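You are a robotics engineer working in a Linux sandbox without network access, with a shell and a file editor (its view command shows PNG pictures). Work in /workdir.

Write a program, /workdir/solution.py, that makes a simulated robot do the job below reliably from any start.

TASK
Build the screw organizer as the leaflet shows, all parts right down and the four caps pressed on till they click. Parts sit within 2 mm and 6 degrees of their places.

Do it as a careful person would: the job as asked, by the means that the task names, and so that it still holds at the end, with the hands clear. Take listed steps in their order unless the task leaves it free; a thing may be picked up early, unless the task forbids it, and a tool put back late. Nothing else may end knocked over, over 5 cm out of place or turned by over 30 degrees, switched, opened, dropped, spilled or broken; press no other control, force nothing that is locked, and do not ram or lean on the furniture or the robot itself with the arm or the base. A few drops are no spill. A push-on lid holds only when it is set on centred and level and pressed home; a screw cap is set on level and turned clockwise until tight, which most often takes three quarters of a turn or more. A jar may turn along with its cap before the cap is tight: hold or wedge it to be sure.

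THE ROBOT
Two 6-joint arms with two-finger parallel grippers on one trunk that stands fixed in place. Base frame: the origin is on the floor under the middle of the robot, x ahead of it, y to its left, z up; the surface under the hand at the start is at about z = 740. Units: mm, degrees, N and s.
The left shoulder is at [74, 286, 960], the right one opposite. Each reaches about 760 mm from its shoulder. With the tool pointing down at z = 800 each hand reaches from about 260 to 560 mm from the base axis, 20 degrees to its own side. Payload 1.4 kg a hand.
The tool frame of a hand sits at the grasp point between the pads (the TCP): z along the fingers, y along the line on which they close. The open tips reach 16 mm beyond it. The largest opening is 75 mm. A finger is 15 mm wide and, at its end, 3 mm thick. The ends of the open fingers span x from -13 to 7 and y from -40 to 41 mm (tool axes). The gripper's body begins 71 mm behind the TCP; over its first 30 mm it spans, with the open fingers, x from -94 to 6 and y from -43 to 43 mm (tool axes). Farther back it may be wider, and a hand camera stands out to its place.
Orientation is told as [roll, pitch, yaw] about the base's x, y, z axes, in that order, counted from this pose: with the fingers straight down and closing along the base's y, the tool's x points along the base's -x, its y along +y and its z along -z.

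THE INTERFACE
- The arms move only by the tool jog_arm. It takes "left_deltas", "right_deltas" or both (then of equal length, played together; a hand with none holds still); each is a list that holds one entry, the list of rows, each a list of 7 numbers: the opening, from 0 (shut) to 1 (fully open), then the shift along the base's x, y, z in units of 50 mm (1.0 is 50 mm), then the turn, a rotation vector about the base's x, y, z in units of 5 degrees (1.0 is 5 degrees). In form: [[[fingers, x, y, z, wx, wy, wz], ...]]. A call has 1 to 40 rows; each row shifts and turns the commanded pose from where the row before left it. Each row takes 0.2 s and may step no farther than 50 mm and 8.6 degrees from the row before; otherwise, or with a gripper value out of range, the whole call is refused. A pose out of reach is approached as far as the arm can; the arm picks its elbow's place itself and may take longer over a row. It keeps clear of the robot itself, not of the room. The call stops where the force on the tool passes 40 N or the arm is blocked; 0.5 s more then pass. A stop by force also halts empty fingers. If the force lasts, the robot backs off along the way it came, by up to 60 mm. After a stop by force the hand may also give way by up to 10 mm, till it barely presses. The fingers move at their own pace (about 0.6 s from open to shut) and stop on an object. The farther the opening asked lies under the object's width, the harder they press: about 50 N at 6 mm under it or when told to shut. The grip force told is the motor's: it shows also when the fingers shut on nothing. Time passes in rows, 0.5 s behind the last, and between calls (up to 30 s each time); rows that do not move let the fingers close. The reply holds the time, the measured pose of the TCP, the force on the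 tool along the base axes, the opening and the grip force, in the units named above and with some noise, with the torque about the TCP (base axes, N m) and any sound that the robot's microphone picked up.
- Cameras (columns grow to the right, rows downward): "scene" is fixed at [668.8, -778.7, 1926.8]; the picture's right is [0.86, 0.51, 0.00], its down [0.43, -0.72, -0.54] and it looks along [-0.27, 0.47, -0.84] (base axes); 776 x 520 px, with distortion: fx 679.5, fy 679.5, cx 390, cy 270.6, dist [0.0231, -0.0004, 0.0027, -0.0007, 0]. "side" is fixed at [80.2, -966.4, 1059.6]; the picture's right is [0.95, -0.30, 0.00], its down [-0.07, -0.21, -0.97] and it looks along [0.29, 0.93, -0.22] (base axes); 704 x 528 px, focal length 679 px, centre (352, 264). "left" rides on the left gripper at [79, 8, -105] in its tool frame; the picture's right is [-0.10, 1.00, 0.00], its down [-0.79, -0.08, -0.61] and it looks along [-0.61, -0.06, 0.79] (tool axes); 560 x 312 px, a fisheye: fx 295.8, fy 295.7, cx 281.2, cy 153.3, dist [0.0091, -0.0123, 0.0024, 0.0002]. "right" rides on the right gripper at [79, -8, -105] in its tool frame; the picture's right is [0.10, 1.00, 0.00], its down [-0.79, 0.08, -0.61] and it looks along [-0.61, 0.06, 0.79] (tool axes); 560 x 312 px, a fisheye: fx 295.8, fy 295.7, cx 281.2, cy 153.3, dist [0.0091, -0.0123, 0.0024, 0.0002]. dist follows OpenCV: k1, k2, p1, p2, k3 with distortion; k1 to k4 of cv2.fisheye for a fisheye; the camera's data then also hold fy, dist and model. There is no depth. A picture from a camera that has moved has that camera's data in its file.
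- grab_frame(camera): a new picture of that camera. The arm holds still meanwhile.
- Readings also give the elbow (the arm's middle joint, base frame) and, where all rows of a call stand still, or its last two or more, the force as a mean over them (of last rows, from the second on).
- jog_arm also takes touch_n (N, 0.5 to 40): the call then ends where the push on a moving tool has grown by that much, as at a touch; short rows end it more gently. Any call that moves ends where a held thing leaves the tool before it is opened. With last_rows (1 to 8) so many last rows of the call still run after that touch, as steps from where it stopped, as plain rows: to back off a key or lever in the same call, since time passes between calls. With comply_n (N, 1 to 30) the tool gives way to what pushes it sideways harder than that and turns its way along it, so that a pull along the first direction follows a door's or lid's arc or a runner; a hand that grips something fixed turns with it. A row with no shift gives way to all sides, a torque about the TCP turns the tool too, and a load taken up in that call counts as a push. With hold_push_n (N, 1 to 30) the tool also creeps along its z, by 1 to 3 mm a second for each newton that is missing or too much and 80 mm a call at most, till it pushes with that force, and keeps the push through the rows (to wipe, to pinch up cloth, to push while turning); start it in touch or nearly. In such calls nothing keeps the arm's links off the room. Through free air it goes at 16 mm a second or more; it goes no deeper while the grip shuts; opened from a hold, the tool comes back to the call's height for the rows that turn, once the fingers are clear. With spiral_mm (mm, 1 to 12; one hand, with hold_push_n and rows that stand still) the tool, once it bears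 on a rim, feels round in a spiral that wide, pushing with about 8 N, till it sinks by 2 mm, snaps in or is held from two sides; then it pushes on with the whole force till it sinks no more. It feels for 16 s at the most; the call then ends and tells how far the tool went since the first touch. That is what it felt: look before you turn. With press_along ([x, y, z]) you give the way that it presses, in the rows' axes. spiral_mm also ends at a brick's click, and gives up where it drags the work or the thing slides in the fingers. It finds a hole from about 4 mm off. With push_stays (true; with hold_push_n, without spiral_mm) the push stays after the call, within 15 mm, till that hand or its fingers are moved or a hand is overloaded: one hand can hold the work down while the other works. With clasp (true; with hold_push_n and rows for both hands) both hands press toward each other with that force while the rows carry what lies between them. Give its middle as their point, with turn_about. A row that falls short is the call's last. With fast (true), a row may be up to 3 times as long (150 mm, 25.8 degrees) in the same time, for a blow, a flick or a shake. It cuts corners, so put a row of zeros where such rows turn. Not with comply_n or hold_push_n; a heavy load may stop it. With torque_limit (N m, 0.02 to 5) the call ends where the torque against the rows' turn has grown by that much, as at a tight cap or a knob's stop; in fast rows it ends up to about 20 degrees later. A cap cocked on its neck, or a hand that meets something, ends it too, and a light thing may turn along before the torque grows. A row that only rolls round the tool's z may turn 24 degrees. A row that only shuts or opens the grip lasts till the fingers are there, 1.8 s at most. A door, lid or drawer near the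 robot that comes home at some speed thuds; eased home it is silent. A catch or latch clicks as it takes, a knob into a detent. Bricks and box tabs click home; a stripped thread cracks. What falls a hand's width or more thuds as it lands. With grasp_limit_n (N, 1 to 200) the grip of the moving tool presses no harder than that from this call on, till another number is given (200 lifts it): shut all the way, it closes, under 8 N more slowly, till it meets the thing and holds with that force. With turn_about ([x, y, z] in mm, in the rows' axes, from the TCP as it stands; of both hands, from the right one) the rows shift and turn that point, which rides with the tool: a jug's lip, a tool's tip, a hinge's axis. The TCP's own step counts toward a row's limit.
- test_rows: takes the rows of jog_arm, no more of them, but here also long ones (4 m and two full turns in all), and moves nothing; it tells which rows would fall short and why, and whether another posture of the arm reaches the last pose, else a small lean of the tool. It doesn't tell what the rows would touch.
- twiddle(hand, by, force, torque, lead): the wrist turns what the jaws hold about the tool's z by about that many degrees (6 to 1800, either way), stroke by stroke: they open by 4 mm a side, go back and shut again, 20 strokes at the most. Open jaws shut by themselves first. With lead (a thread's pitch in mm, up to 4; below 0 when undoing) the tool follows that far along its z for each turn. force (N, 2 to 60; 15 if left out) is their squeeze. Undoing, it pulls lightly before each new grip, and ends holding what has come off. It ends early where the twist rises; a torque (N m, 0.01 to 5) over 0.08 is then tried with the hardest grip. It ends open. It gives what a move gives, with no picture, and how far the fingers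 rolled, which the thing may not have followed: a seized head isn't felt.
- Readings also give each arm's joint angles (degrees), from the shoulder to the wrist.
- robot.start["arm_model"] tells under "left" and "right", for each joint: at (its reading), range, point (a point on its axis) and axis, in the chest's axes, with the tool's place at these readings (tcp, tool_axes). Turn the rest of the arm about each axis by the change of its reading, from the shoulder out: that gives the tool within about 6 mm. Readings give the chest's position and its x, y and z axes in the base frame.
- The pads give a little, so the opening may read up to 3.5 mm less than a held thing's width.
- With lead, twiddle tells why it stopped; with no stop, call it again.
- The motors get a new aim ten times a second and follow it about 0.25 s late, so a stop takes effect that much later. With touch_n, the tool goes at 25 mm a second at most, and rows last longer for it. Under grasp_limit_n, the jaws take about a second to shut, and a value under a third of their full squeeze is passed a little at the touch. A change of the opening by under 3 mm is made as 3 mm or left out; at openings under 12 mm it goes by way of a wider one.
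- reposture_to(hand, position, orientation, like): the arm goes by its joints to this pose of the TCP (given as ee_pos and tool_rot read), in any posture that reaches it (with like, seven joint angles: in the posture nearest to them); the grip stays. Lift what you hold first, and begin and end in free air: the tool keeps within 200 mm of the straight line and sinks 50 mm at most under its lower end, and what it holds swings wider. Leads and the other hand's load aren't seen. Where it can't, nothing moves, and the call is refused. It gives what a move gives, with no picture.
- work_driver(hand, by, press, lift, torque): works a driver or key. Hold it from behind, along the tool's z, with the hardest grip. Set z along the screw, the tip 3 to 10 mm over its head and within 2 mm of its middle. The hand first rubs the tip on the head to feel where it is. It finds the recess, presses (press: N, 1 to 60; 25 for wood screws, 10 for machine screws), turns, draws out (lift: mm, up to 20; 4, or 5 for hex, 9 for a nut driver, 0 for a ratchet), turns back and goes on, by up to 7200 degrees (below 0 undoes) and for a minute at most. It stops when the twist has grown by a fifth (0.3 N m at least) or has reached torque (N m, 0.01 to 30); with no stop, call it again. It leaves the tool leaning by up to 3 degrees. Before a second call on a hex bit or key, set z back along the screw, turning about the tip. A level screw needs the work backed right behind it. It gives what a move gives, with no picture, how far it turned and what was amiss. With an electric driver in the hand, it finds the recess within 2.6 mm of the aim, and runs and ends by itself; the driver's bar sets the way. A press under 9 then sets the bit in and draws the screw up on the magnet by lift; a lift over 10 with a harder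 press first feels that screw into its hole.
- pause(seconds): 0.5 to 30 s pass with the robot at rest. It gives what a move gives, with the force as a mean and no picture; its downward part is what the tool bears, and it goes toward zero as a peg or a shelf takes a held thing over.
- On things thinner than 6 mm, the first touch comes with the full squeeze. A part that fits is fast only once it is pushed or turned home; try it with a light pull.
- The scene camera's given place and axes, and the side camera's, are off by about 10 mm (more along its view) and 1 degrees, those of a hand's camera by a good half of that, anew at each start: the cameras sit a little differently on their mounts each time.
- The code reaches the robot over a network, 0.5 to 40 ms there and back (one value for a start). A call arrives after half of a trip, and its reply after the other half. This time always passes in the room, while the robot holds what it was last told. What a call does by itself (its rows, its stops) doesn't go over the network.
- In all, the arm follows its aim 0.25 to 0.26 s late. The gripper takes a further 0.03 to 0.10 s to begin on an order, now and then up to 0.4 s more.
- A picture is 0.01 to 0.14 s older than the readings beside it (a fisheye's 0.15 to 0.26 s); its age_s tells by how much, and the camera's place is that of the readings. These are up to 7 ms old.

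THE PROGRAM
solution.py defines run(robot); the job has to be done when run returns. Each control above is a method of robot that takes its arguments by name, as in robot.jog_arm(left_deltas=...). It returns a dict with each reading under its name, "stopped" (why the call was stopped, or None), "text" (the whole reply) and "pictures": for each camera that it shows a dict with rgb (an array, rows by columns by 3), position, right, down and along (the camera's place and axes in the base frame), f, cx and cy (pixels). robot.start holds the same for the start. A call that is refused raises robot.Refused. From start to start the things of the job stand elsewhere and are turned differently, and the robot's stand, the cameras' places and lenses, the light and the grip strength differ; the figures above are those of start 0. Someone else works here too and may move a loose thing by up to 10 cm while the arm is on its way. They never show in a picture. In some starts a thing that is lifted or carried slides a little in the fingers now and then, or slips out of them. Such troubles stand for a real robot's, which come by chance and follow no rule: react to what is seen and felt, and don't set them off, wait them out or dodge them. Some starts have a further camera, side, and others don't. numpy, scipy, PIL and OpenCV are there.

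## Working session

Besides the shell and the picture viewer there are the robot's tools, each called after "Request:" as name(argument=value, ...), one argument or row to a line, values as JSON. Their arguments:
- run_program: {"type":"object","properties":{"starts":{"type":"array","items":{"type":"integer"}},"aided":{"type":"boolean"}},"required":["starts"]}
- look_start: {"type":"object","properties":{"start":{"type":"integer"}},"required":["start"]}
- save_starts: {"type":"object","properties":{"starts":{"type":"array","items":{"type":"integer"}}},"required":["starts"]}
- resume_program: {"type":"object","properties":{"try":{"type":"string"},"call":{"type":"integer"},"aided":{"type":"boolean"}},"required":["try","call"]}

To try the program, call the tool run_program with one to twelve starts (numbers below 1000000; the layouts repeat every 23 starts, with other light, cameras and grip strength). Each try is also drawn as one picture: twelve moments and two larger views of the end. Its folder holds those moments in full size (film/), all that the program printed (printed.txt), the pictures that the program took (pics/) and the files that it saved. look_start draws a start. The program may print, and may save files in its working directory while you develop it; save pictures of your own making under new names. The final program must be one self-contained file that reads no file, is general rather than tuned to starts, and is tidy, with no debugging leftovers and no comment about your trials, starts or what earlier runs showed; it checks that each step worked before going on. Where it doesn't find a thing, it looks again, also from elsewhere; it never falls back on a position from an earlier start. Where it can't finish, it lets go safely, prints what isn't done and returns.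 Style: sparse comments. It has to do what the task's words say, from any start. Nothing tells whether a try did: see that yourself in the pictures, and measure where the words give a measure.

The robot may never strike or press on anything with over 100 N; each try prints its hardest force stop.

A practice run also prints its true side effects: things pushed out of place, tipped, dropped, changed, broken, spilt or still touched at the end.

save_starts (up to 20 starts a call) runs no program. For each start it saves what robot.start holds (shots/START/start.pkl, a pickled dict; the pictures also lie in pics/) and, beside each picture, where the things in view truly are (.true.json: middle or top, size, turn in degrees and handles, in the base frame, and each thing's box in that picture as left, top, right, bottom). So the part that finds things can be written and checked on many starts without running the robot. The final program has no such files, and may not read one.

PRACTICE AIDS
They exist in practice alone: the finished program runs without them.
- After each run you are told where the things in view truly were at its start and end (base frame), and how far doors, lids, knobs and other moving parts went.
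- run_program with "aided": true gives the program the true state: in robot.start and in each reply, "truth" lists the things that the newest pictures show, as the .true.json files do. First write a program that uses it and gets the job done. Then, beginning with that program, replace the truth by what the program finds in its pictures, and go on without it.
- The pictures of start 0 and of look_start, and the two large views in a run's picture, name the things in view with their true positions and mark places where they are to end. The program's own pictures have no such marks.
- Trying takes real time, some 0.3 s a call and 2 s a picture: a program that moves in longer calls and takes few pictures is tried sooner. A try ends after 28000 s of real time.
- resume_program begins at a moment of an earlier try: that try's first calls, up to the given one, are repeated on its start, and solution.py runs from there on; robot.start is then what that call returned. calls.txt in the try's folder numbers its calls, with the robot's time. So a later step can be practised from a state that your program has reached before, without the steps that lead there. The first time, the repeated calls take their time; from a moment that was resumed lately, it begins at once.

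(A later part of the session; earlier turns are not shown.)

Request:
run_program(
  starts=[3,9,12,21],
  aided=true,
)

```text
start 3: the program ran to its end; ended at 71 s after 64 calls; force stops 0; side effects: none; picture: runs/006_start3/film.png
truly, at the start (base frame, mm): corner post middle [305.0, 175.0, 775.0], turned -76.0 degrees; corner post middle [280.0, -198.0, 752.0], turned 92.0 degrees; corner post middle [474.0, 98.0, 785.0], turned -90.0 degrees; corner post middle [623.0, 225.0, 775.0], turned 164.0 degrees; long wall middle [532.0, 240.0, 778.0], turned -90.0 degrees; long wall middle [474.0, 240.0, 778.0], turned -90.0 degrees; short wall middle [416.0, 240.0, 778.0], turned -90.0 degrees; short wall middle [358.0, 240.0, 778.0], turned -90.0 degrees; long divider middle [474.0, -380.0, 777.0], turned -90.0 degrees; cross divider middle [358.0, -380.0, 775.0], turned -90.0 degrees; long divider middle [532.0, -380.0, 777.0], turned -90.0 degrees; cross divider middle [416.0, -380.0, 775.0], turned -90.0 degrees; post cap middle [273.0, -271.0, 751.0], turned -148.0 degrees; post cap middle [408.0, -215.0, 760.0], turned 67.0 degrees; post cap middle [474.0, -238.0, 762.0], turned -90.0 degrees; post cap middle [532.0, -238.0, 762.0], turned -90.0 degrees
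truly, at the end (base frame, mm): corner post middle [305.0, 175.0, 775.0], turned -76.0 degrees; corner post middle [280.0, -198.0, 752.0], turned 92.0 degrees; corner post middle [474.0, 98.0, 785.0], turned -90.0 degrees; corner post middle [623.0, 225.0, 775.0], turned 164.0 degrees; long wall middle [532.0, 240.0, 778.0], turned -90.0 degrees; long wall middle [474.0, 240.0, 778.0], turned -90.0 degrees; short wall middle [416.0, 240.0, 778.0], turned -90.0 degrees; short wall middle [358.0, 240.0, 778.0], turned -90.0 degrees; long divider middle [474.0, -380.0, 777.0], turned -90.0 degrees; cross divider middle [358.0, -380.0, 775.0], turned -90.0 degrees; long divider middle [532.0, -380.0, 777.0], turned -90.0 degrees; cross divider middle [416.0, -380.0, 775.0], turned -90.0 degrees; post cap middle [273.0, -271.0, 751.0], turned -148.0 degrees; post cap middle [408.0, -215.0, 760.0], turned 67.0 degrees; post cap middle [474.0, -238.0, 762.0], turned -90.0 degrees; post cap middle [532.0, -238.0, 762.0], turned -90.0 degrees

start 9: the program ran to its end; ended at 72 s after 64 calls; force stops 0; side effects: none; picture: runs/006_start9/film.png
truly, at the start (base frame, mm): corner post middle [251.0, 198.0, 775.0], turned -111.0 degrees; corner post middle [234.0, 365.0, 775.0], turned 8.0 degrees; corner post middle [534.0, 234.0, 775.0], turned 155.0 degrees; corner post middle [540.0, 295.0, 775.0], turned 12.0 degrees; long wall middle [482.0, 340.0, 778.0], turned -90.0 degrees; long wall middle [424.0, 340.0, 778.0], turned -90.0 degrees; short wall middle [366.0, 340.0, 778.0], turned -90.0 degrees; short wall middle [308.0, 340.0, 778.0], turned -90.0 degrees; long divider middle [424.0, -280.0, 777.0], turned -90.0 degrees; cross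 divider middle [308.0, -280.0, 775.0], turned -90.0 degrees; long divider middle [482.0, -280.0, 777.0], turned -90.0 degrees; cross divider middle [366.0, -280.0, 775.0], turned -90.0 degrees; post cap middle [264.0, -231.0, 751.0], turned -41.0 degrees; post cap middle [366.0, -138.0, 762.0], turned -90.0 degrees; post cap middle [424.0, -138.0, 762.0], turned -90.0 degrees; post cap middle [543.0, -141.0, 751.0], turned 42.0 degrees
truly, at the end (base frame, mm): corner post middle [251.0, 198.0, 775.0], turned -111.0 degrees; corner post middle [234.0, 365.0, 775.0], turned 8.0 degrees; corner post middle [534.0, 234.0, 775.0], turned 155.0 degrees; corner post middle [540.0, 295.0, 775.0], turned 12.0 degrees; long wall middle [482.0, 340.0, 778.0], turned -90.0 degrees; long wall middle [424.0, 340.0, 778.0], turned -90.0 degrees; short wall middle [366.0, 340.0, 778.0], turned -90.0 degrees; short wall middle [308.0, 340.0, 778.0], turned -90.0 degrees; long divider middle [424.0, -280.0, 777.0], turned -90.0 degrees; cross divider middle [308.0, -280.0, 775.0], turned -90.0 degrees; long divider middle [482.0, -280.0, 777.0], turned -90.0 degrees; cross divider middle [366.0, -280.0, 775.0], turned -90.0 degrees; post cap middle [264.0, -231.0, 751.0], turned -41.0 degrees; post cap middle [366.0, -138.0, 762.0], turned -90.0 degrees; post cap middle [424.0, -138.0, 762.0], turned -90.0 degrees; post cap middle [543.0, -141.0, 751.0], turned 42.0 degrees

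start 12: the program ran to its end; ended at 72 s after 64 calls; force stops 0; side effects: none; picture: runs/006_start12/film.png
truly, at the start (base frame, mm): corner post middle [321.0, 373.0, 775.0], turned -78.0 degrees; corner post middle [328.0, 160.0, 752.0], turned 15.0 degrees; corner post middle [634.0, 213.0, 775.0], turned 131.0 degrees; corner post middle [638.0, 266.0, 775.0], turned -71.0 degrees; long wall middle [582.0, 340.0, 778.0], turned -90.0 degrees; long wall middle [524.0, 340.0, 778.0], turned -90.0 degrees; short wall middle [466.0, 340.0, 778.0], turned -90.0 degrees; short wall middle [408.0, 340.0, 778.0], turned -90.0 degrees; long divider middle [524.0, -280.0, 777.0], turned -90.0 degrees; cross divider middle [408.0, -280.0, 775.0], turned -90.0 degrees; long divider middle [582.0, -280.0, 777.0], turned -90.0 degrees; cross divider middle [466.0, -280.0, 775.0], turned -90.0 degrees; post cap middle [357.0, -73.0, 751.0], turned 39.0 degrees; post cap middle [466.0, -138.0, 762.0], turned -90.0 degrees; post cap middle [524.0, -138.0, 762.0], turned -90.0 degrees; post cap middle [642.0, -63.0, 751.0], turned 147.0 degrees
truly, at the end (base frame, mm): corner post middle [321.0, 373.0, 775.0], turned -78.0 degrees; corner post middle [328.0, 160.0, 752.0], turned 15.0 degrees; corner post middle [634.0, 213.0, 775.0], turned 131.0 degrees; corner post middle [638.0, 266.0, 775.0], turned -71.0 degrees; long wall middle [582.0, 340.0, 778.0], turned -90.0 degrees; long wall middle [524.0, 340.0, 778.0], turned -90.0 degrees; short wall middle [466.0, 340.0, 778.0], turned -90.0 degrees; short wall middle [408.0, 340.0, 778.0], turned -90.0 degrees; long divider middle [524.0, -280.0, 777.0], turned -90.0 degrees; cross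 divider middle [408.0, -280.0, 775.0], turned -90.0 degrees; long divider middle [582.0, -280.0, 777.0], turned -90.0 degrees; cross divider middle [466.0, -280.0, 775.0], turned -90.0 degrees; post cap middle [357.0, -73.0, 751.0], turned 39.0 degrees; post cap middle [466.0, -138.0, 762.0], turned -90.0 degrees; post cap middle [524.0, -138.0, 762.0], turned -90.0 degrees; post cap middle [642.0, -63.0, 751.0], turned 147.0 degrees

start 21: the program ran to its end; ended at 73 s after 64 calls; force stops 0; side effects: none; picture: runs/006_start21/film.png
truly, at the start (base frame, mm): corner post middle [391.0, 282.0, 784.0], turned 72.0 degrees; corner post middle [286.0, -267.0, 775.0], turned 118.0 degrees; corner post middle [616.0, 125.0, 775.0], turned -158.0 degrees; corner post middle [611.0, 200.0, 775.0], turned 147.0 degrees; long wall middle [532.0, 190.0, 778.0], turned -90.0 degrees; long wall middle [474.0, 190.0, 778.0], turned -90.0 degrees; short wall middle [416.0, 190.0, 778.0], turned -90.0 degrees; short wall middle [358.0, 190.0, 778.0], turned -90.0 degrees; long divider middle [474.0, -430.0, 777.0], turned -90.0 degrees; cross divider middle [358.0, -430.0, 775.0], turned -90.0 degrees; long divider middle [532.0, -430.0, 777.0], turned -90.0 degrees; cross divider middle [416.0, -430.0, 775.0], turned -90.0 degrees; post cap middle [321.0, -214.0, 751.0], turned -124.0 degrees; post cap middle [392.0, -327.0, 760.0], turned 154.0 degrees; post cap middle [474.0, -288.0, 762.0], turned -90.0 degrees; post cap middle [566.0, -247.0, 751.0], turned -1.0 degrees
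truly, at the end (base frame, mm): corner post middle [391.0, 282.0, 784.0], turned 72.0 degrees; corner post middle [286.0, -267.0, 775.0], turned 118.0 degrees; corner post middle [616.0, 125.0, 775.0], turned -158.0 degrees; corner post middle [611.0, 200.0, 775.0], turned 147.0 degrees; long wall middle [532.0, 190.0, 778.0], turned -90.0 degrees; long wall middle [474.0, 190.0, 778.0], turned -90.0 degrees; short wall middle [416.0, 190.0, 778.0], turned -90.0 degrees; short wall middle [358.0, 190.0, 778.0], turned -90.0 degrees; long divider middle [474.0, -430.0, 777.0], turned -90.0 degrees; cross divider middle [358.0, -430.0, 775.0], turned -90.0 degrees; long divider middle [532.0, -430.0, 777.0], turned -90.0 degrees; cross divider middle [416.0, -430.0, 775.0], turned -90.0 degrees; post cap middle [321.0, -214.0, 751.0], turned -124.0 degrees; post cap middle [392.0, -327.0, 760.0], turned 154.0 degrees; post cap middle [474.0, -288.0, 762.0], turned -90.0 degrees; post cap middle [566.0, -247.0, 751.0], turned -1.0 degrees
```

```bash
cd /workdir && ls -la . src && cat src/a_geom.py
```

```text
.:
total 139736
drwxr-xr-x  8 agent agent      4096 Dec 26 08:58 .
drwxr-xr-x 22 root  root       4096 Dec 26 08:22 ..
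-rw-r--r--  1 agent agent      1255 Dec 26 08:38 crops.py
-rw-r--r--  1 agent agent      1163 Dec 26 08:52 dev0.py
-rw-r--r--  1 agent agent      2118 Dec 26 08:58 exp1.py
-rw-r--r--  1 agent agent 142963830 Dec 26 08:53 fits.pkl
-rw-r--r--  1 agent agent      2436 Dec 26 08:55 kitpar.py
-rw-r--r--  1 agent agent     16638 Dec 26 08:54 par.pkl
drwxr-xr-x  2 agent agent      4096 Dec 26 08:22 pics
drwxr-xr-x 11 agent agent      4096 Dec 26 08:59 runs
drwxr-xr-x 42 agent agent      4096 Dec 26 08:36 shots
-rw-r--r--  1 agent agent     16322 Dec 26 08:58 solution.py
drwxr-xr-x  2 agent agent      4096 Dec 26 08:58 src
drwxr-xr-x  3 agent agent      4096 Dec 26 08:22 start0
-rw-r--r--  1 agent agent       403 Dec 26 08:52 t1.py
-rw-r--r--  1 agent agent      1180 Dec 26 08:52 t2.py
-rw-r--r--  1 agent agent      1856 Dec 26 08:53 t3.py
-rw-r--r--  1 agent agent      2335 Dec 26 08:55 t4.py
-rw-r--r--  1 agent agent      1898 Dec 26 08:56 t5.py
-rw-r--r--  1 agent agent      1866 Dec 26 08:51 t_rect.py
-rw-r--r--  1 agent agent       657 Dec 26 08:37 tools.py
drwxr-xr-x  2 agent agent      4096 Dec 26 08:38 v

src:
total 32
drwxr-xr-x 2 agent agent  4096 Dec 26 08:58 .
drwxr-xr-x 8 agent agent  4096 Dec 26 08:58 ..
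-rw-r--r-- 1 agent agent 11119 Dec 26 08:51 a_geom.py
-rw-r--r-- 1 agent agent  6069 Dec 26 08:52 c_edges.py
-rw-r--r-- 1 agent agent  3085 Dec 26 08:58 d_kin.py
"""Builds the screw organizer: posts, dividers, walls and caps, in the leaflet's order."""
import itertools

import cv2
import numpy as np
from scipy.spatial import ConvexHull
from scipy.spatial.transform import Rotation

cv2.setNumThreads(1)

DEG = np.pi / 180
X, Y, Z = np.eye(3)


# ---------------------------------------------------------------- poses

def norm(v, **kw):
    return np.linalg.norm(v, axis=-1, **kw)


def unit(v):
    return v / (norm(v, keepdims=True) + 1e-12)


def pose(p=(0, 0, 0), w=(0, 0, 0)):
    """4x4 pose(s) from position(s) and rotation vector(s)."""
    p, w = np.broadcast_arrays(np.asarray(p, float), np.asarray(w, float))
    T = np.zeros(p.shape[:-1] + (4, 4))
    T[..., :3, :3] = Rotation.from_rotvec(np.array(w).reshape(-1, 3)).as_matrix().reshape(p.shape + (3,))
    T[..., :3, 3] = p
    T[..., 3, 3] = 1
    return T


def turn(axis, degrees):
    return pose(w=np.multiply.outer(np.asarray(degrees) * DEG, axis))


def frame(x, y, z, p):
    T = np.eye(4)
    T[:3] = np.column_stack([x, y, z, p])
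    T[:3, :3] = Rotation.from_matrix(T[:3, :3]).as_matrix()
    return T


def inv(T):
    out = np.zeros_like(T)
    out[..., :3, :3] = np.swapaxes(T[..., :3, :3], -1, -2)
    out[..., :3, 3] = -np.einsum('...ij,...j->...i', out[..., :3, :3], T[..., :3, 3])
    out[..., 3, 3] = 1
    return out


def move(T, points):
    return points @ np.swapaxes(T[..., :3, :3], -1, -2) + (T[:3, 3] if T.ndim == 2 else T[..., None, :3, 3])


def gap(A, B):
    """Shift and rotation vector that take pose B to pose A, in the outer axes."""
    R = A[..., :3, :3] @ np.swapaxes(B[..., :3, :3], -1, -2)
    w = Rotation.from_matrix(R.reshape(-1, 3, 3)).as_rotvec().reshape(R.shape[:-1])
    return np.concatenate([A[..., :3, 3] - B[..., :3, 3], w], -1)


def nudge(T, d):
    """The inverse of gap: T shifted by d[:3] and turned about its own origin by d[3:]."""
    d = np.asarray(d, float)
    out = pose(w=d[..., 3:]) @ T
    out[..., :3, 3] = T[..., :3, 3] + d[..., :3]
    return out


def apart(A, B):
    d = gap(A, B)
    return norm(d[..., :3]), norm(d[..., 3:]) / DEG


def spread(mm, degrees):
    return np.diag(np.r_[np.broadcast_to(mm, 3), np.broadcast_to(degrees, 3) * DEG] ** 2)


# ---------------------------------------------------------------- solids

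TABLE, MAT, PINE, CHERRY, WALNUT, BLACK, UNKNOWN = range(7)


class Piece:
    """A convex piece of a solid; a cut one is taken out of the others."""

    def __init__(self, corners, material, cut=False, round_side=False):
        self.corners = np.array(corners, float)
        self.material, self.cut = material, cut
        hull = ConvexHull(self.corners)
        _, first, face = np.unique(np.round(hull.equations, 4) + 0.0, axis=0, return_index=True, return_inverse=True)
        face = face.ravel()
        self.normals, self.offsets = hull.equations[first, :3], -hull.equations[first, 3]
        self.lines = sorted({tuple(sorted(np.delete(hull.simplices[i], k))) for i in range(len(face)) for k in range(3)
                             if face[hull.neighbors[i, k]] != face[i]})
        self.round_side = round_side

    def holds(self, points):
        return (points @ self.normals.T < self.offsets).all(-1)

    def span(self, origin, rays):
        """Where the rays enter and leave the piece, and through which faces."""
        rate = self.normals.astype(np.float32) @ rays.T
        rate[rate == 0] = 1e-12
        t = (self.offsets - self.normals @ origin).astype(np.float32)[:, None] / rate
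        near, far = np.where(rate < 0, t, -np.inf), np.where(rate > 0, t, np.inf)
        return near.max(0), far.min(0), near, far


def box(xs, ys, zs, material, cut=False):
    return Piece(list(itertools.product(xs, ys, zs)), material, cut)


def rod(x, y, radius, zs, material, cut=False):
    n = 32 if radius > 8 else 16
    radius /= 1 - (np.pi / n) ** 2 / 3
    ring = [(x + radius * np.cos(a), y + radius * np.sin(a)) for a in np.arange(n) * 2 * np.pi / n]
    return Piece([(*c, z) for c in ring for z in zs], material, cut, True)


def around(centre, half):
    return centre - half, centre + half


class Solid:
    STEP = 1.0

    def __init__(self, *pieces):
        self.adds = [p for p in pieces if not p.cut]
        self.cuts = [p for p in pieces if p.cut]
        corners = np.vstack([p.corners for p in self.adds])
        self.low, self.high = corners.min(0), corners.max(0)
        self.centre, self.radius = (self.low + self.high) / 2, norm(self.high - self.low) / 2
        self.corners = corners
        self._edges = None

    def holds(self, points):
        inside = np.any([p.holds(points) for p in self.adds], 0)
        for p in self.cuts:
            inside &= ~p.holds(points)
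        return inside

    @property
    def edges(self):
        """Points on the true edges: position, direction, rank for thinning, and whether on a round side."""
        if self._edges is None:
            points, ways, soft = [], [], []
            for piece in self.adds + self.cuts:
                for a, b in piece.corners[np.array(piece.lines)]:
                    n = max(1, int(round(norm(b - a) / self.STEP)))
                    points.append(a + np.outer((np.arange(n) + 0.5) / n, b - a))
                    ways.append(np.tile(unit(b - a), (n, 1)))
                    soft.append(np.full(n, piece.round_side and abs(unit(b - a)[2]) > 0.9))
            points, ways, soft = np.vstack(points), np.vstack(ways), np.concatenate(soft)
            u = unit(np.cross(ways, np.where(abs(ways[:, 2:]) > 0.9, X, Z)))
            v = np.cross(ways, u)
            count = sum(self.holds(points + 0.2 * (np.cos(a) * u + np.sin(a) * v)).astype(int)
                        for a in (np.arange(8) + 0.5) * np.pi / 4)
            keep = (count % 4 != 0) | soft
            rank = np.arange(len(points)) * 0.6180339887 % 1
            self._edges = points[keep], ways[keep], rank[keep], soft[keep]
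        return self._edges

    def cast(self, origin, rays):
        """Depth of the first hit of each ray, its material, its normal and whether it lies in a recess."""
        n = len(rays)
        depth, material = np.full(n, np.inf, np.float32), np.zeros(n, int)
        normal, recess = np.zeros((n, 3), np.float32), np.zeros(n, bool)
        cuts = None
        for piece in self.adds:
            t, end, near, _ = piece.span(origin, rays)
            i = np.flatnonzero((t < end) & (t > 0) & (t < depth))
            if not len(i):
                continue
            t, end, face, deep = t[i], end[i], piece.normals[near[:, i].argmax(0)], np.zeros(len(i), bool)
            if cuts is None:
                cuts = [p.span(origin, rays) for p in self.cuts]
            for p, (t0, t1, _, far) in zip(self.cuts, cuts):
                k = np.flatnonzero((t0[i] <= t + 0.01) & (t < t1[i]))
                t[k], face[k], deep[k] = t1[i[k]], -p.normals[far[:, i[k]].argmin(0)], True
            ok = (t < end - 0.01) & (t < depth[i])
            i = i[ok]
            depth[i], material[i], normal[i], recess[i] = t[ok], piece.material, face[ok], deep[ok]
        return depth, material, normal, recess


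class Body:
    def __init__(self, solid, T=np.eye(4)):
        self.solid, self.T = solid, T


class Hits:
    """What a bundle of rays from one point meets first among some bodies and the table."""

    def __init__(self, bodies, origin, rays):
        n = len(rays)
        self.depth = np.where(rays[:, 2] < -1e-3, (TABLE_Z - origin[2]) / np.minimum(rays[:, 2], -1e-3), 1e5)
        spot = origin[:2] + rays[:, :2] * self.depth[:, None]
        self.material = np.where(((spot > TABLE_TOP[0]) & (spot < TABLE_TOP[1])).all(1), TABLE, UNKNOWN)
        self.normal = np.tile(Z, (n, 1))
        self.recess, self.body = np.zeros(n, bool), np.full(n, -1)
        for k, body in enumerate(bodies):
            to = move(body.T, body.solid.centre) - origin
            excess = to @ to - body.solid.radius ** 2
            i = np.flatnonzero(rays @ to > np.sqrt(excess)) if excess > 0 else np.arange(n)
            if not len(i):
                continue
            R = body.T[:3, :3]
            depth, material, normal, recess = body.solid.cast((origin - body.T[:3, 3]) @ R, (rays[i] @ R).astype(np.float32))
            ok = depth < self.depth[i]
            i = i[ok]
            self.depth[i], self.material[i], self.recess[i], self.body[i] = depth[ok], material[ok], recess[ok], k
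            self.normal[i] = normal[ok] @ R.T


# ---------------------------------------------------------------- cameras

class View:
    """A picture with its lens; T is the camera's pose in the kit's frame."""

    def __init__(self, picture):
        self.rgb = np.ascontiguousarray(picture['rgb'][..., :3])
        self.size = np.array(self.rgb.shape[1::-1])
        self.f = np.array([picture['f'], picture.get('fy', picture['f'])], float)
        self.c = np.array([picture['cx'], picture['cy']], float)
        self.fisheye = picture.get('model') == 'fisheye'
        self.k = np.r_[np.asarray(picture.get('dist', []), float), np.zeros(5)][:5]
        self.told = frame(picture['right'], picture['down'], picture['along'], picture['position'])
        self.T = self.told

    def _bend(self, xy):
        r2 = (xy ** 2).sum(-1, keepdims=True)
        k = self.k
        if self.fisheye:
            return xy * (1 + r2 * (k[0] + r2 * (k[1] + r2 * (k[2] + r2 * k[3]))))
        r2 = np.minimum(r2, 2.0)
        return xy * (1 + r2 * (k[0] + r2 * (k[1] + r2 * k[4])) + 2 * (xy @ k[[3, 2]])[..., None]) + r2 * k[[3, 2]]

    def project(self, points, T=None):
        p = move(inv(self.T if T is None else T), points)
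        if self.fisheye:
            r = norm(p[..., :2], keepdims=True) + 1e-9
            xy = p[..., :2] / r * np.minimum(np.arctan2(r, p[..., 2:]), 1.5)
        else:
            xy = p[..., :2] / np.maximum(p[..., 2:], 1e-3)
        return self._bend(xy) * self.f + self.c

    def rays(self, pixels):
        goal = (pixels - self.c) / self.f
        xy = goal.copy()
        for _ in range(4):
            xy += goal - self._bend(xy)
        if self.fisheye:
            r = norm(xy, keepdims=True) + 1e-9
            d = np.concatenate([xy / r * np.sin(r), np.cos(r)], -1)
        else:
            d = unit(np.concatenate([xy, np.ones_like(xy[..., :1])], -1))
        return d @ self.T[:3, :3].T

    def on_level(self, pixels, z):
        d = self.rays(np.asarray(pixels, float))
        return self.eye + d * ((z - self.eye[2]) / np.minimum(d[..., 2], -1e-3))[..., None]

    def shows(self, pixels, margin=2):
        return ((pixels >= margin) & (pixels <= self.size - 1 - margin)).all(-1)

    @property
    def eye(self):
        return self.T[:3, 3]


def sample(image, pixels):
    pixels = np.asarray(pixels, np.float32)
    flat = pixels.reshape(-1, 2)
    flat = np.vstack([flat, np.zeros((-len(flat) % 256 or 256, 2), np.float32)]).reshape(-1, 256, 2)
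    out = cv2.remap(image, flat, None, cv2.INTER_LINEAR, borderMode=cv2.BORDER_REPLICATE)
    return out.reshape((-1,) + image.shape[2:])[:pixels.size // 2].reshape(pixels.shape[:-1] + image.shape[2:])
```

```bash
cd /workdir && cat src/c_edges.py src/d_kin.py kitpar.py dev0.py tools.py exp1.py
```

```text
# ---------------------------------------------------------------- fitting models to picture edges

ALBEDO = np.array([[180, 176, 170], [84, 96, 86], [200, 176, 128], [165, 95, 58], [128, 86, 66], [45, 45, 46], [110, 105, 100]], float)


def shade(hits):
    up = hits.normal[:, 2]
    light = np.where(up > 0, 0.68 + 0.32 * up, 0.68 + 0.25 * up) * np.where(hits.recess, 0.62, 1)
    return ALBEDO[hits.material] * light[:, None]


class Outline:
    """The visible edges of some bodies in one view, each point with the picture's edges found across it."""

    def __init__(self, view, bodies, others, pivot, reach, spacing=4.0):
        points, ways, ranks, owner, soft = [], [], [], [], []
        for k, body in enumerate(bodies):
            p, w, r, s = body.solid.edges
            near = max(norm(move(body.T, body.solid.centre) - view.eye) - body.solid.radius, 60)
            i = r < view.f[0] * Solid.STEP / near / spacing * 1.3
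            points.append(move(body.T, p[i])), ways.append(w[i] @ body.T[:3, :3].T), ranks.append(r[i])
            owner.append(np.full(i.sum(), k)), soft.append(s[i])
        P, ways, owner, soft = np.vstack(points), np.vstack(ways), np.concatenate(owner), np.concatenate(soft)
        u = view.project(P)
        along = view.project(P + ways * 0.1) - u
        keep = view.shows(u, 4) & (np.concatenate(ranks) < norm(along) * 10 * Solid.STEP / spacing)
        P, u, along, owner, soft = P[keep], u[keep], unit(along[keep]), owner[keep], soft[keep]
        n = along[:, ::-1] * [1, -1]
        m = len(P)
        hits = Hits(list(bodies) + list(others) + view.blockers, view.eye, view.rays(np.vstack([u - 0.4 * n, u + 0.4 * n])))
        colour, material = shade(hits).reshape(2, m, 3), hits.material.reshape(2, m)
        depth, body, normal = hits.depth.reshape(2, m), hits.body.reshape(2, m), hits.normal.reshape(2, m, 3)
        range_ = norm(P - view.eye)
        slack = 0.5 + 5 * range_ / view.f[0]
        own = (abs(depth - range_) < slack) & (body == owner)
        keep = own.any(0) & (depth > range_ - slack).all(0) & (material != BLACK).all(0)
        keep &= ~(soft & own.all(0)) & ~(own.all(0) & ((normal[0] * normal[1]).sum(1) > 0.9) & (colour[0] == colour[1]).all(1))
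        self.points, self.pixels, self.normals, self.owner = P[keep], u[keep], n[keep], owner[keep]
        self.material, self.contrast = material[:, keep], (colour[1] - colour[0])[keep]
        slope = np.stack([((view.project(self.points + 0.1 * a) - self.pixels) * self.normals).sum(1) * 10 for a in (X, Y, Z)], 1)
        self.J = np.hstack([slope, np.cross(self.points - pivot, slope)])
        self._search(view, reach)

    def _search(self, view, reach):
        s = np.arange(-reach - 2, reach + 2.01, 0.5)
        u, n = self.pixels[:, None], self.normals[:, None]
        line = u + s[:, None] * n
        profile = sum(sample(view.smooth, line + k * n[..., ::-1] * [1, -1]) for k in (-1.2, 0, 1.2)) / 3
        step = profile[:, 3:] - profile[:, :-3]
        s = (s[3:] + s[:-3]) / 2
        size = norm(self.contrast)
        sure = (size > 25) & (self.material != UNKNOWN).all(0)
        signed = np.einsum('nsc,nc->ns', step, unit(self.contrast).astype(np.float32))
        r = np.where(sure[:, None], signed, norm(step))
        peak = (r[:, 1:-1] > r[:, :-2]) & (r[:, 1:-1] >= r[:, 2:]) & view.shows(line[:, 2:-3], 2)
        strength = np.where(peak, r[:, 1:-1], 0)
        best = np.argsort(-strength, 1)[:, :2 + int(reach) // 5]
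        rows = np.arange(len(r))[:, None]
        a, b, c = r[rows, best], r[rows, best + 1], r[rows, best + 2]
        self.offset = s[best + 1] + np.clip(0.25 * (a - c) / np.minimum(a - 2 * b + c, -1e-6), -0.5, 0.5)
        strength = strength[rows, best]
        self.weight = np.clip((strength - 5) / (6 + 0.2 * size[:, None]), 0, 1) * np.where(sure, 1, 0.5)[:, None]
        self.weight *= np.sqrt(np.maximum(strength, 0) / np.maximum(strength[:, :1], 1))
        self.sure = sure
        if view.odds is not None:
            spot = u + self.offset[..., None] * n
            for side, k in enumerate((-2.2, 2.2)):
                odds = view.odds_at(spot + k * n, self.material[side][:, None])
                self.weight *= 0.25 + 0.75 * odds

    def match(self, d, sigma):
        """For a model shift d: each point's nearest picture edge and how far it is trusted."""
        w = self.weight * np.exp(-0.5 * ((self.offset - (self.J @ d)[:, None]) / sigma) ** 2)
        total = w.sum(1)
        return (w * self.offset).sum(1) / (total + 1e-9), total / (total + 0.12)

    def support(self, ds, sigma):
        shift = (self.J @ ds.T).astype(np.float32)
        best = np.zeros_like(shift)
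        for o, w in zip(self.offset.T.astype(np.float32), self.weight.T.astype(np.float32)):
            np.maximum(best, w[:, None] * np.maximum(1 - ((shift - o[:, None]) / (2 * sigma)) ** 2, 0), out=best)
        return best.sum(0)


def settle(outlines, prior, cov, sigmas, d):
    """Robust least squares for one pose change; returns it with the information from the edges."""
    pull = np.linalg.inv(cov)
    for sigma in sigmas:
        H, g = np.zeros((6, 6)), np.zeros(6)
        for o in outlines:
            target, w = o.match(d, sigma)
            w = w / (sigma ** 2 * max(1, len(w) / 150))
            H += o.J.T @ (o.J * w[:, None])
            g += o.J.T @ (w * target)
        d = np.linalg.solve(H + pull, g + pull @ prior)
    return d, H


def fit(T, cov, outline, stages, start=None):
    """Refines a pose with prior (T, cov). outline(T, reach) gives the edges; each stage is a reach in pixels."""
    prior, T = T, (T if start is None else start)
    for reach in stages:
        outlines = outline(T, reach)
        to = gap(prior, T)
        sigmas = np.r_[np.geomspace(max(reach / 2.5, 0.8), max(reach / 12, 0.6), 7), [max(reach / 12, 0.6)] * 2]
        d, H = settle(outlines, to, cov, sigmas, np.zeros(6))
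        T = nudge(T, d)
    found = [o.match(d, 0.8)[1][o.sure] for o in outlines]
    return T, H, float(np.concatenate(found + [np.zeros(5)]).mean())


# ---------------------------------------------------------------- arm kinematics

SHOULDER, UPPER, FORE, KINK, WRIST = 20.0, 264.0, 252.2, 13.76 * DEG, 74.0
TCP_IN_WRIST = np.array([44.0, 0, 166.2])
STRAIGHT_DOWN = np.diag([-1.0, 1, -1])


class Chain:
    """Six joints: swing, shoulder, elbow, wrist pitch, wrist lean and tool roll (radians, base frame)."""

    def __init__(self, model, chest, side):
        self.root = np.array([*np.add(model['point'][0], chest)[:2], model['point'][1][2] + chest[2]])
        self.sign, self.zero = np.array([side, 1, 1, 1, side, side]), np.array([0, 0, 0, 0, 90, 0])
        ends = (np.delete(np.array(model['range']), 2, 0).T - self.zero) * self.sign * DEG
        self.low, self.high = ends.min(0), ends.max(0)

    def links(self, q):
        """Shoulder, elbow and forearm end as points; the wrist's frame; the tool's frame."""
        q = np.asarray(q)
        out = np.stack([np.cos(q[..., 0]), np.sin(q[..., 0]), 0 * q[..., 0]], -1)

        def way(angle):
            return out * np.sin(angle)[..., None] + Z * np.cos(angle)[..., None]
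        pitch = q[..., 1:4].sum(-1)
        shoulder = self.root + SHOULDER * out
        elbow = shoulder + UPPER * way(q[..., 1])
        end = elbow + FORE * way(q[..., 1] + q[..., 2] - KINK)
        wrist = np.zeros(q.shape[:-1] + (4, 4))
        wrist[..., :3, :] = np.stack([way(pitch + np.pi / 2), np.cross(Z, out), way(pitch), end + WRIST * way(pitch)], -1)
        wrist[..., 3, 3] = 1
        tool = wrist @ turn(X, q[..., 4] / DEG) @ turn(Z, q[..., 5] / DEG) @ pose(TCP_IN_WRIST)
        return shoulder, elbow, end, wrist, tool

    def tool(self, q):
        return self.links(q)[4]

    def solve(self, T):
        """Joint angles for tool poses, and the room left to the nearest limit (radians; negative if out of reach)."""
        R = T[..., :3, :3]
        w = T[..., :3, 3] - R @ TCP_IN_WRIST - self.root
        swing = np.arctan2(w[..., 1], w[..., 0])
        c, s = np.cos(swing)[..., None], np.sin(swing)[..., None]
        out, across, up = c * R[..., 0, :] + s * R[..., 1, :], c * R[..., 1, :] - s * R[..., 0, :], R[..., 2, :]
        pitch = np.arctan2(out[..., 2], up[..., 2]) % (2 * np.pi)
        r, z = norm(w[..., :2]) - SHOULDER - WRIST * np.sin(pitch), w[..., 2] - WRIST * np.cos(pitch)
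        cos = (r * r + z * z - UPPER ** 2 - FORE ** 2) / (2 * UPPER * FORE)
        bend = np.arccos(np.clip(cos, -1, 1))
        shoulder = np.arctan2(r, z) - np.arctan2(FORE * np.sin(bend), UPPER + FORE * np.cos(bend))
        q = np.stack([swing, shoulder, bend + KINK, pitch - shoulder - bend - KINK,
                      -np.arcsin(np.clip(across[..., 2], -1, 1)), np.arctan2(across[..., 0], across[..., 1])], -1)
        room = np.minimum(q - self.low, self.high - q).min(-1)
        return q, np.minimum(room, np.where(cos < 1, (bend - 14 * DEG) / 2, -7 * DEG - (cos - 1)))


def read_pose(reply, hand):
    T = pose(reply[hand + '_ee_pos'])
    T[:3, :3] = Rotation.from_euler('xyz', reply[hand + '_tool_rot'], degrees=True).as_matrix() @ STRAIGHT_DOWN
    return T
PAR=dict(mx=115,my=415,mz=749,bx=87,by=117,bz=765,hx=70,hy=100,hh=7.5,hd=11,gx=22.3,gw=3.5,gl=96,gd=4,
 sx=100,sxl=48,sy=129,syl=40,sz=756,sgap=0.5,phx=103,phw=15,phz=761,phh=7.6,chx=103,chw=12,chz=761,chr=4.4,hold=168,rx=99,ry=55,rw=6,rz=761,rgap=3.7,ry2=55,
 lwl=93.5,swl=63.5,wt=3,wh=57,ldl=95.5,cdl=65.5,ldh=56,cdh=52,nx=32.3,nw=3.5,nd=26,cnx=22.3,cnw=3.5,cnd=26,rack=310)
def build(q):
    g=type('G',(),q); B=[]
    B.append(Body(Solid(box((-g.mx,g.mx),(-g.my,g.my),(740,g.mz),MAT))))
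    B.append(Body(Solid(box((-g.bx,g.bx),(-g.by,g.by),(g.mz,g.bz),PINE),
      *[box(around(a*g.hx,g.hh),around(b*g.hy,g.hh),(g.bz-g.hd,g.bz),PINE,True) for a in(1,-1) for b in (1,-1)],
      *[box(around(a*g.gx,g.gw),(-g.gl,g.gl),(g.bz-g.gd,g.bz),PINE,True) for a in (1,-1)])))
    for a in (1,-1):
        B.append(Body(Solid(box((a*(g.bx+g.sgap),a*g.sx),(-g.sxl,g.sxl),(g.mz,g.sz),PINE))))
        B.append(Body(Solid(box((-g.syl,g.syl),(a*(g.by+g.sgap),a*g.sy),(g.mz,g.sz),PINE))))
    xs=(-87,-29,29,87)
    B.append(Body(Solid(box((-g.phx,g.phx),around(g.hold,g.phw),(g.mz,g.phz),PINE),*[box(around(x,g.phh),around(g.hold,g.phh),(g.mz,g.phz),PINE,True) for x in xs])))
    B.append(Body(Solid(box((-g.chx,g.chx),around(-g.hold,g.chw),(g.mz,g.chz),PINE),*[rod(x,-g.hold,g.chr,(g.mz,g.chz),PINE,True) for x in xs])))
    for r,ry in ((g.rack,g.ry2),(-g.rack,g.ry)):
        for a in (1,-1):
            B.append(Body(Solid(box((-g.rx,g.rx),around(r+a*ry,g.rw),(g.mz,g.rz),PINE),*[box(around(x,g.rgap),around(r+a*ry,g.rw),(g.mz,g.rz),PINE,True) for x in xs])))
    for x in xs:
        l=g.lwl if x>0 else g.swl
        B.append(Body(Solid(box(around(x,g.wt),around(g.rack,l),(g.mz,g.mz+g.wh),PINE))))
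        if x>0: B.append(Body(Solid(box(around(x,g.wt),around(-g.rack,g.ldl),(g.mz,g.mz+g.ldh),CHERRY),*[box(around(x,g.wt),around(-g.rack+a*g.nx,g.nw),(g.mz+g.ldh-g.nd,g.mz+g.ldh),CHERRY,True) for a in (1,-1)])))
        else: B.append(Body(Solid(box(around(x,g.wt),around(-g.rack,g.cdl),(g.mz,g.mz+g.cdh),CHERRY),*[box(around(x,g.wt),around(-g.rack+a*g.cnx,g.cnw),(g.mz,g.mz+g.cnd),CHERRY,True) for a in (1,-1)])))
    return B
PAR.update(mx=114.7,my=415,bx=87.8,by=117.8,bz=766.8,hh=7.45,hd=13,gx=22.5,gw=3.8,gl=96.5,gd=4,sx=100,sxl=49.2,sy=130,syl=39.3,sz=756.2,sgap=2.1,phx=103.7,phw=17.8,phz=761.8,phh=8.1,chx=103.7,chw=15,chz=759,chr=4.5,rx=99.8,ry=54,rw=6.8,rz=762.8,rgap=4.2,ry2=45,nx=33.2,nw=3.85,nd=26.5,cnx=22.5,cnw=3.9,cnd=27)
import time,glob
from tools import *
for f in ['src/a_geom.py','src/c_edges.py','kitpar.py']: exec(open(f).read())
TABLE_Z=740.;TABLE_TOP=np.array([[-190,-900],[400,440]])
def kitc(s):
    t=truth(s); w=[o['centre'] for o in t if 'wall' in o['name'] or 'divider' in o['name']]
    return np.round(np.mean(w,0)[:2]/5)*5
def mk(p,c):
    v=View(p); v.T=pose([-c[0],-c[1],0])@v.told; v.blockers=[]; v.odds=None
    im=v.rgb.astype(np.float32); v.smooth=cv2.GaussianBlur(im,(0,0),0.6)*(120/np.median(im.mean(2)[im.mean(2)>60])); return v
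def camfit(v,B,stages,cov=spread(15,3)):
    def outl(T,reach):
        v.T=T; o=Outline(v,B,[],v.eye,reach,3+reach/5); o.J=-o.J; return [o]
    v.T,H,q=fit(v.T,cov,outl,stages); return q
def overlay(v,B,k=2,others=[]):
    o=Outline(v,B,others,v.eye,2,1.5); im=cv2.resize(v.rgb,None,fx=k,fy=k,interpolation=cv2.INTER_CUBIC)
    t,w=o.match(np.zeros(6),0.8)
    for u,ww in zip(o.pixels,w):
        cv2.circle(im,tuple(np.round(((u+.5)*k-.5)*16).astype(int)),8,(0,255,0) if ww>.5 else (255,0,255),-1,cv2.LINE_AA,4)
    return im
def rp(f):
    p=json.load(open(f[:-4]+'.json')); p['rgb']=cv2.imread(f)[...,::-1].copy(); return p
import pickle, json, numpy as np, cv2
def load(s): return pickle.load(open(f'/workdir/shots/{s}/start.pkl','rb'))
def truth(s):
    out=[]
    for c in ['scene','right','left','side']:
        try: t=json.load(open(f'/workdir/shots/{s}/pics/000_{c}.true.json'))['things']
        except FileNotFoundError: continue
        for o in t:
            if not any(o['name']==p['name'] and o['centre']==p['centre'] for p in out): out.append(o)
    return out
def save(name,rgb): cv2.imwrite('/workdir/v/'+name+'.png',np.ascontiguousarray(rgb[...,::-1]))
def zoom(rgb,x0,y0,x1,y1,k): return cv2.resize(rgb[y0:y1,x0:x1],None,fx=k,fy=k,interpolation=cv2.INTER_CUBIC)
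import pickle
def run(robot):
    S=robot.start; log=[]; H=('left','right')
    ch={h:Chain(S['arm_model'][h],S['chest position'],-1 if h=='left' else 1) for h in H}
    cmd={h:read_pose(S,h) for h in H}; q={h:ch[h].solve(cmd[h])[0] for h in H}
    tr=np.array([o['centre'] for o in S['truth'] if 'wall' in o['name'] or 'divider' in o['name']]) if isinstance(S['truth'],list) else None
    kit=np.array([*(np.round(tr.mean(0)[:2]/5)*5),0])
    def go(goal,g,hold,nmin=1):
        n=nmin
        while True:
            P={h:ch[h].tool(q[h]+np.linspace(0,1,n+1)[:,None]*(goal[h]-q[h])) for h in H}
            D={h:gap(P[h][1:],P[h][:-1]) for h in H}
            if all(norm(D[h][:,:3]).max()<42 and norm(D[h][:,3:]).max()<8.2*DEG for h in H): break
            n+=1
        rows={h+'_deltas':[[[g,*map(float,np.r_[d[:3]/50,d[3:]/DEG/5])] for d in D[h]]+[[g,0,0,0,0,0,0]]*hold] for h in H}
        r=robot.jog_arm(**rows); q.update(goal); log.append(('move',dict(q),{k:v for k,v in r.items() if k!='truth'}))
        if r['stopped'] or 'short' in r['text']: print(r['text'][:300])
    def look():
        for h in H:
            r=robot.grab_frame(camera=h); log.append(('pic',h,r['pictures'][h]))
    rng=np.random.default_rng(int(abs(S['left_ee_pos'][1])*10))
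    for k in range(9):
        goal={}
        for h,s in zip(H,(1,-1)):
            while True:
                T=pose(kit+[rng.uniform(-130,110),s*rng.uniform(190,300),rng.uniform(880,930)])@turn(Y,rng.uniform(-30,3))@turn(X,rng.uniform(-25,25))@turn(Z,rng.uniform(-100,100))@pose(w=[0,np.pi,0])
                a,room=ch[h].solve(T)
                if room>6*DEG and s*(move(T,np.array([90,0,-120.]))[1]-kit[1])>120 and s*(move(T,np.array([-130,0,-160.]))[1]-kit[1])>110 and abs(a-q[h]).max()<150*DEG: break
            goal[h]=a
        g=[1,.6,.3,0][k%4]
        go(goal,g,1)
        u=rng.choice([-1,1],6)*np.array([1.5,2,2.5,3,3,3])*DEG
        go({h:goal[h]-u for h in H},g,0,2)
        go({h:goal[h]+u for h in H},g,3,5); look()
        go({h:goal[h]-u for h in H},g,3,5)
        if k%2==0: look()
    pickle.dump((S,kit,log),open('log.pkl','wb'))
```

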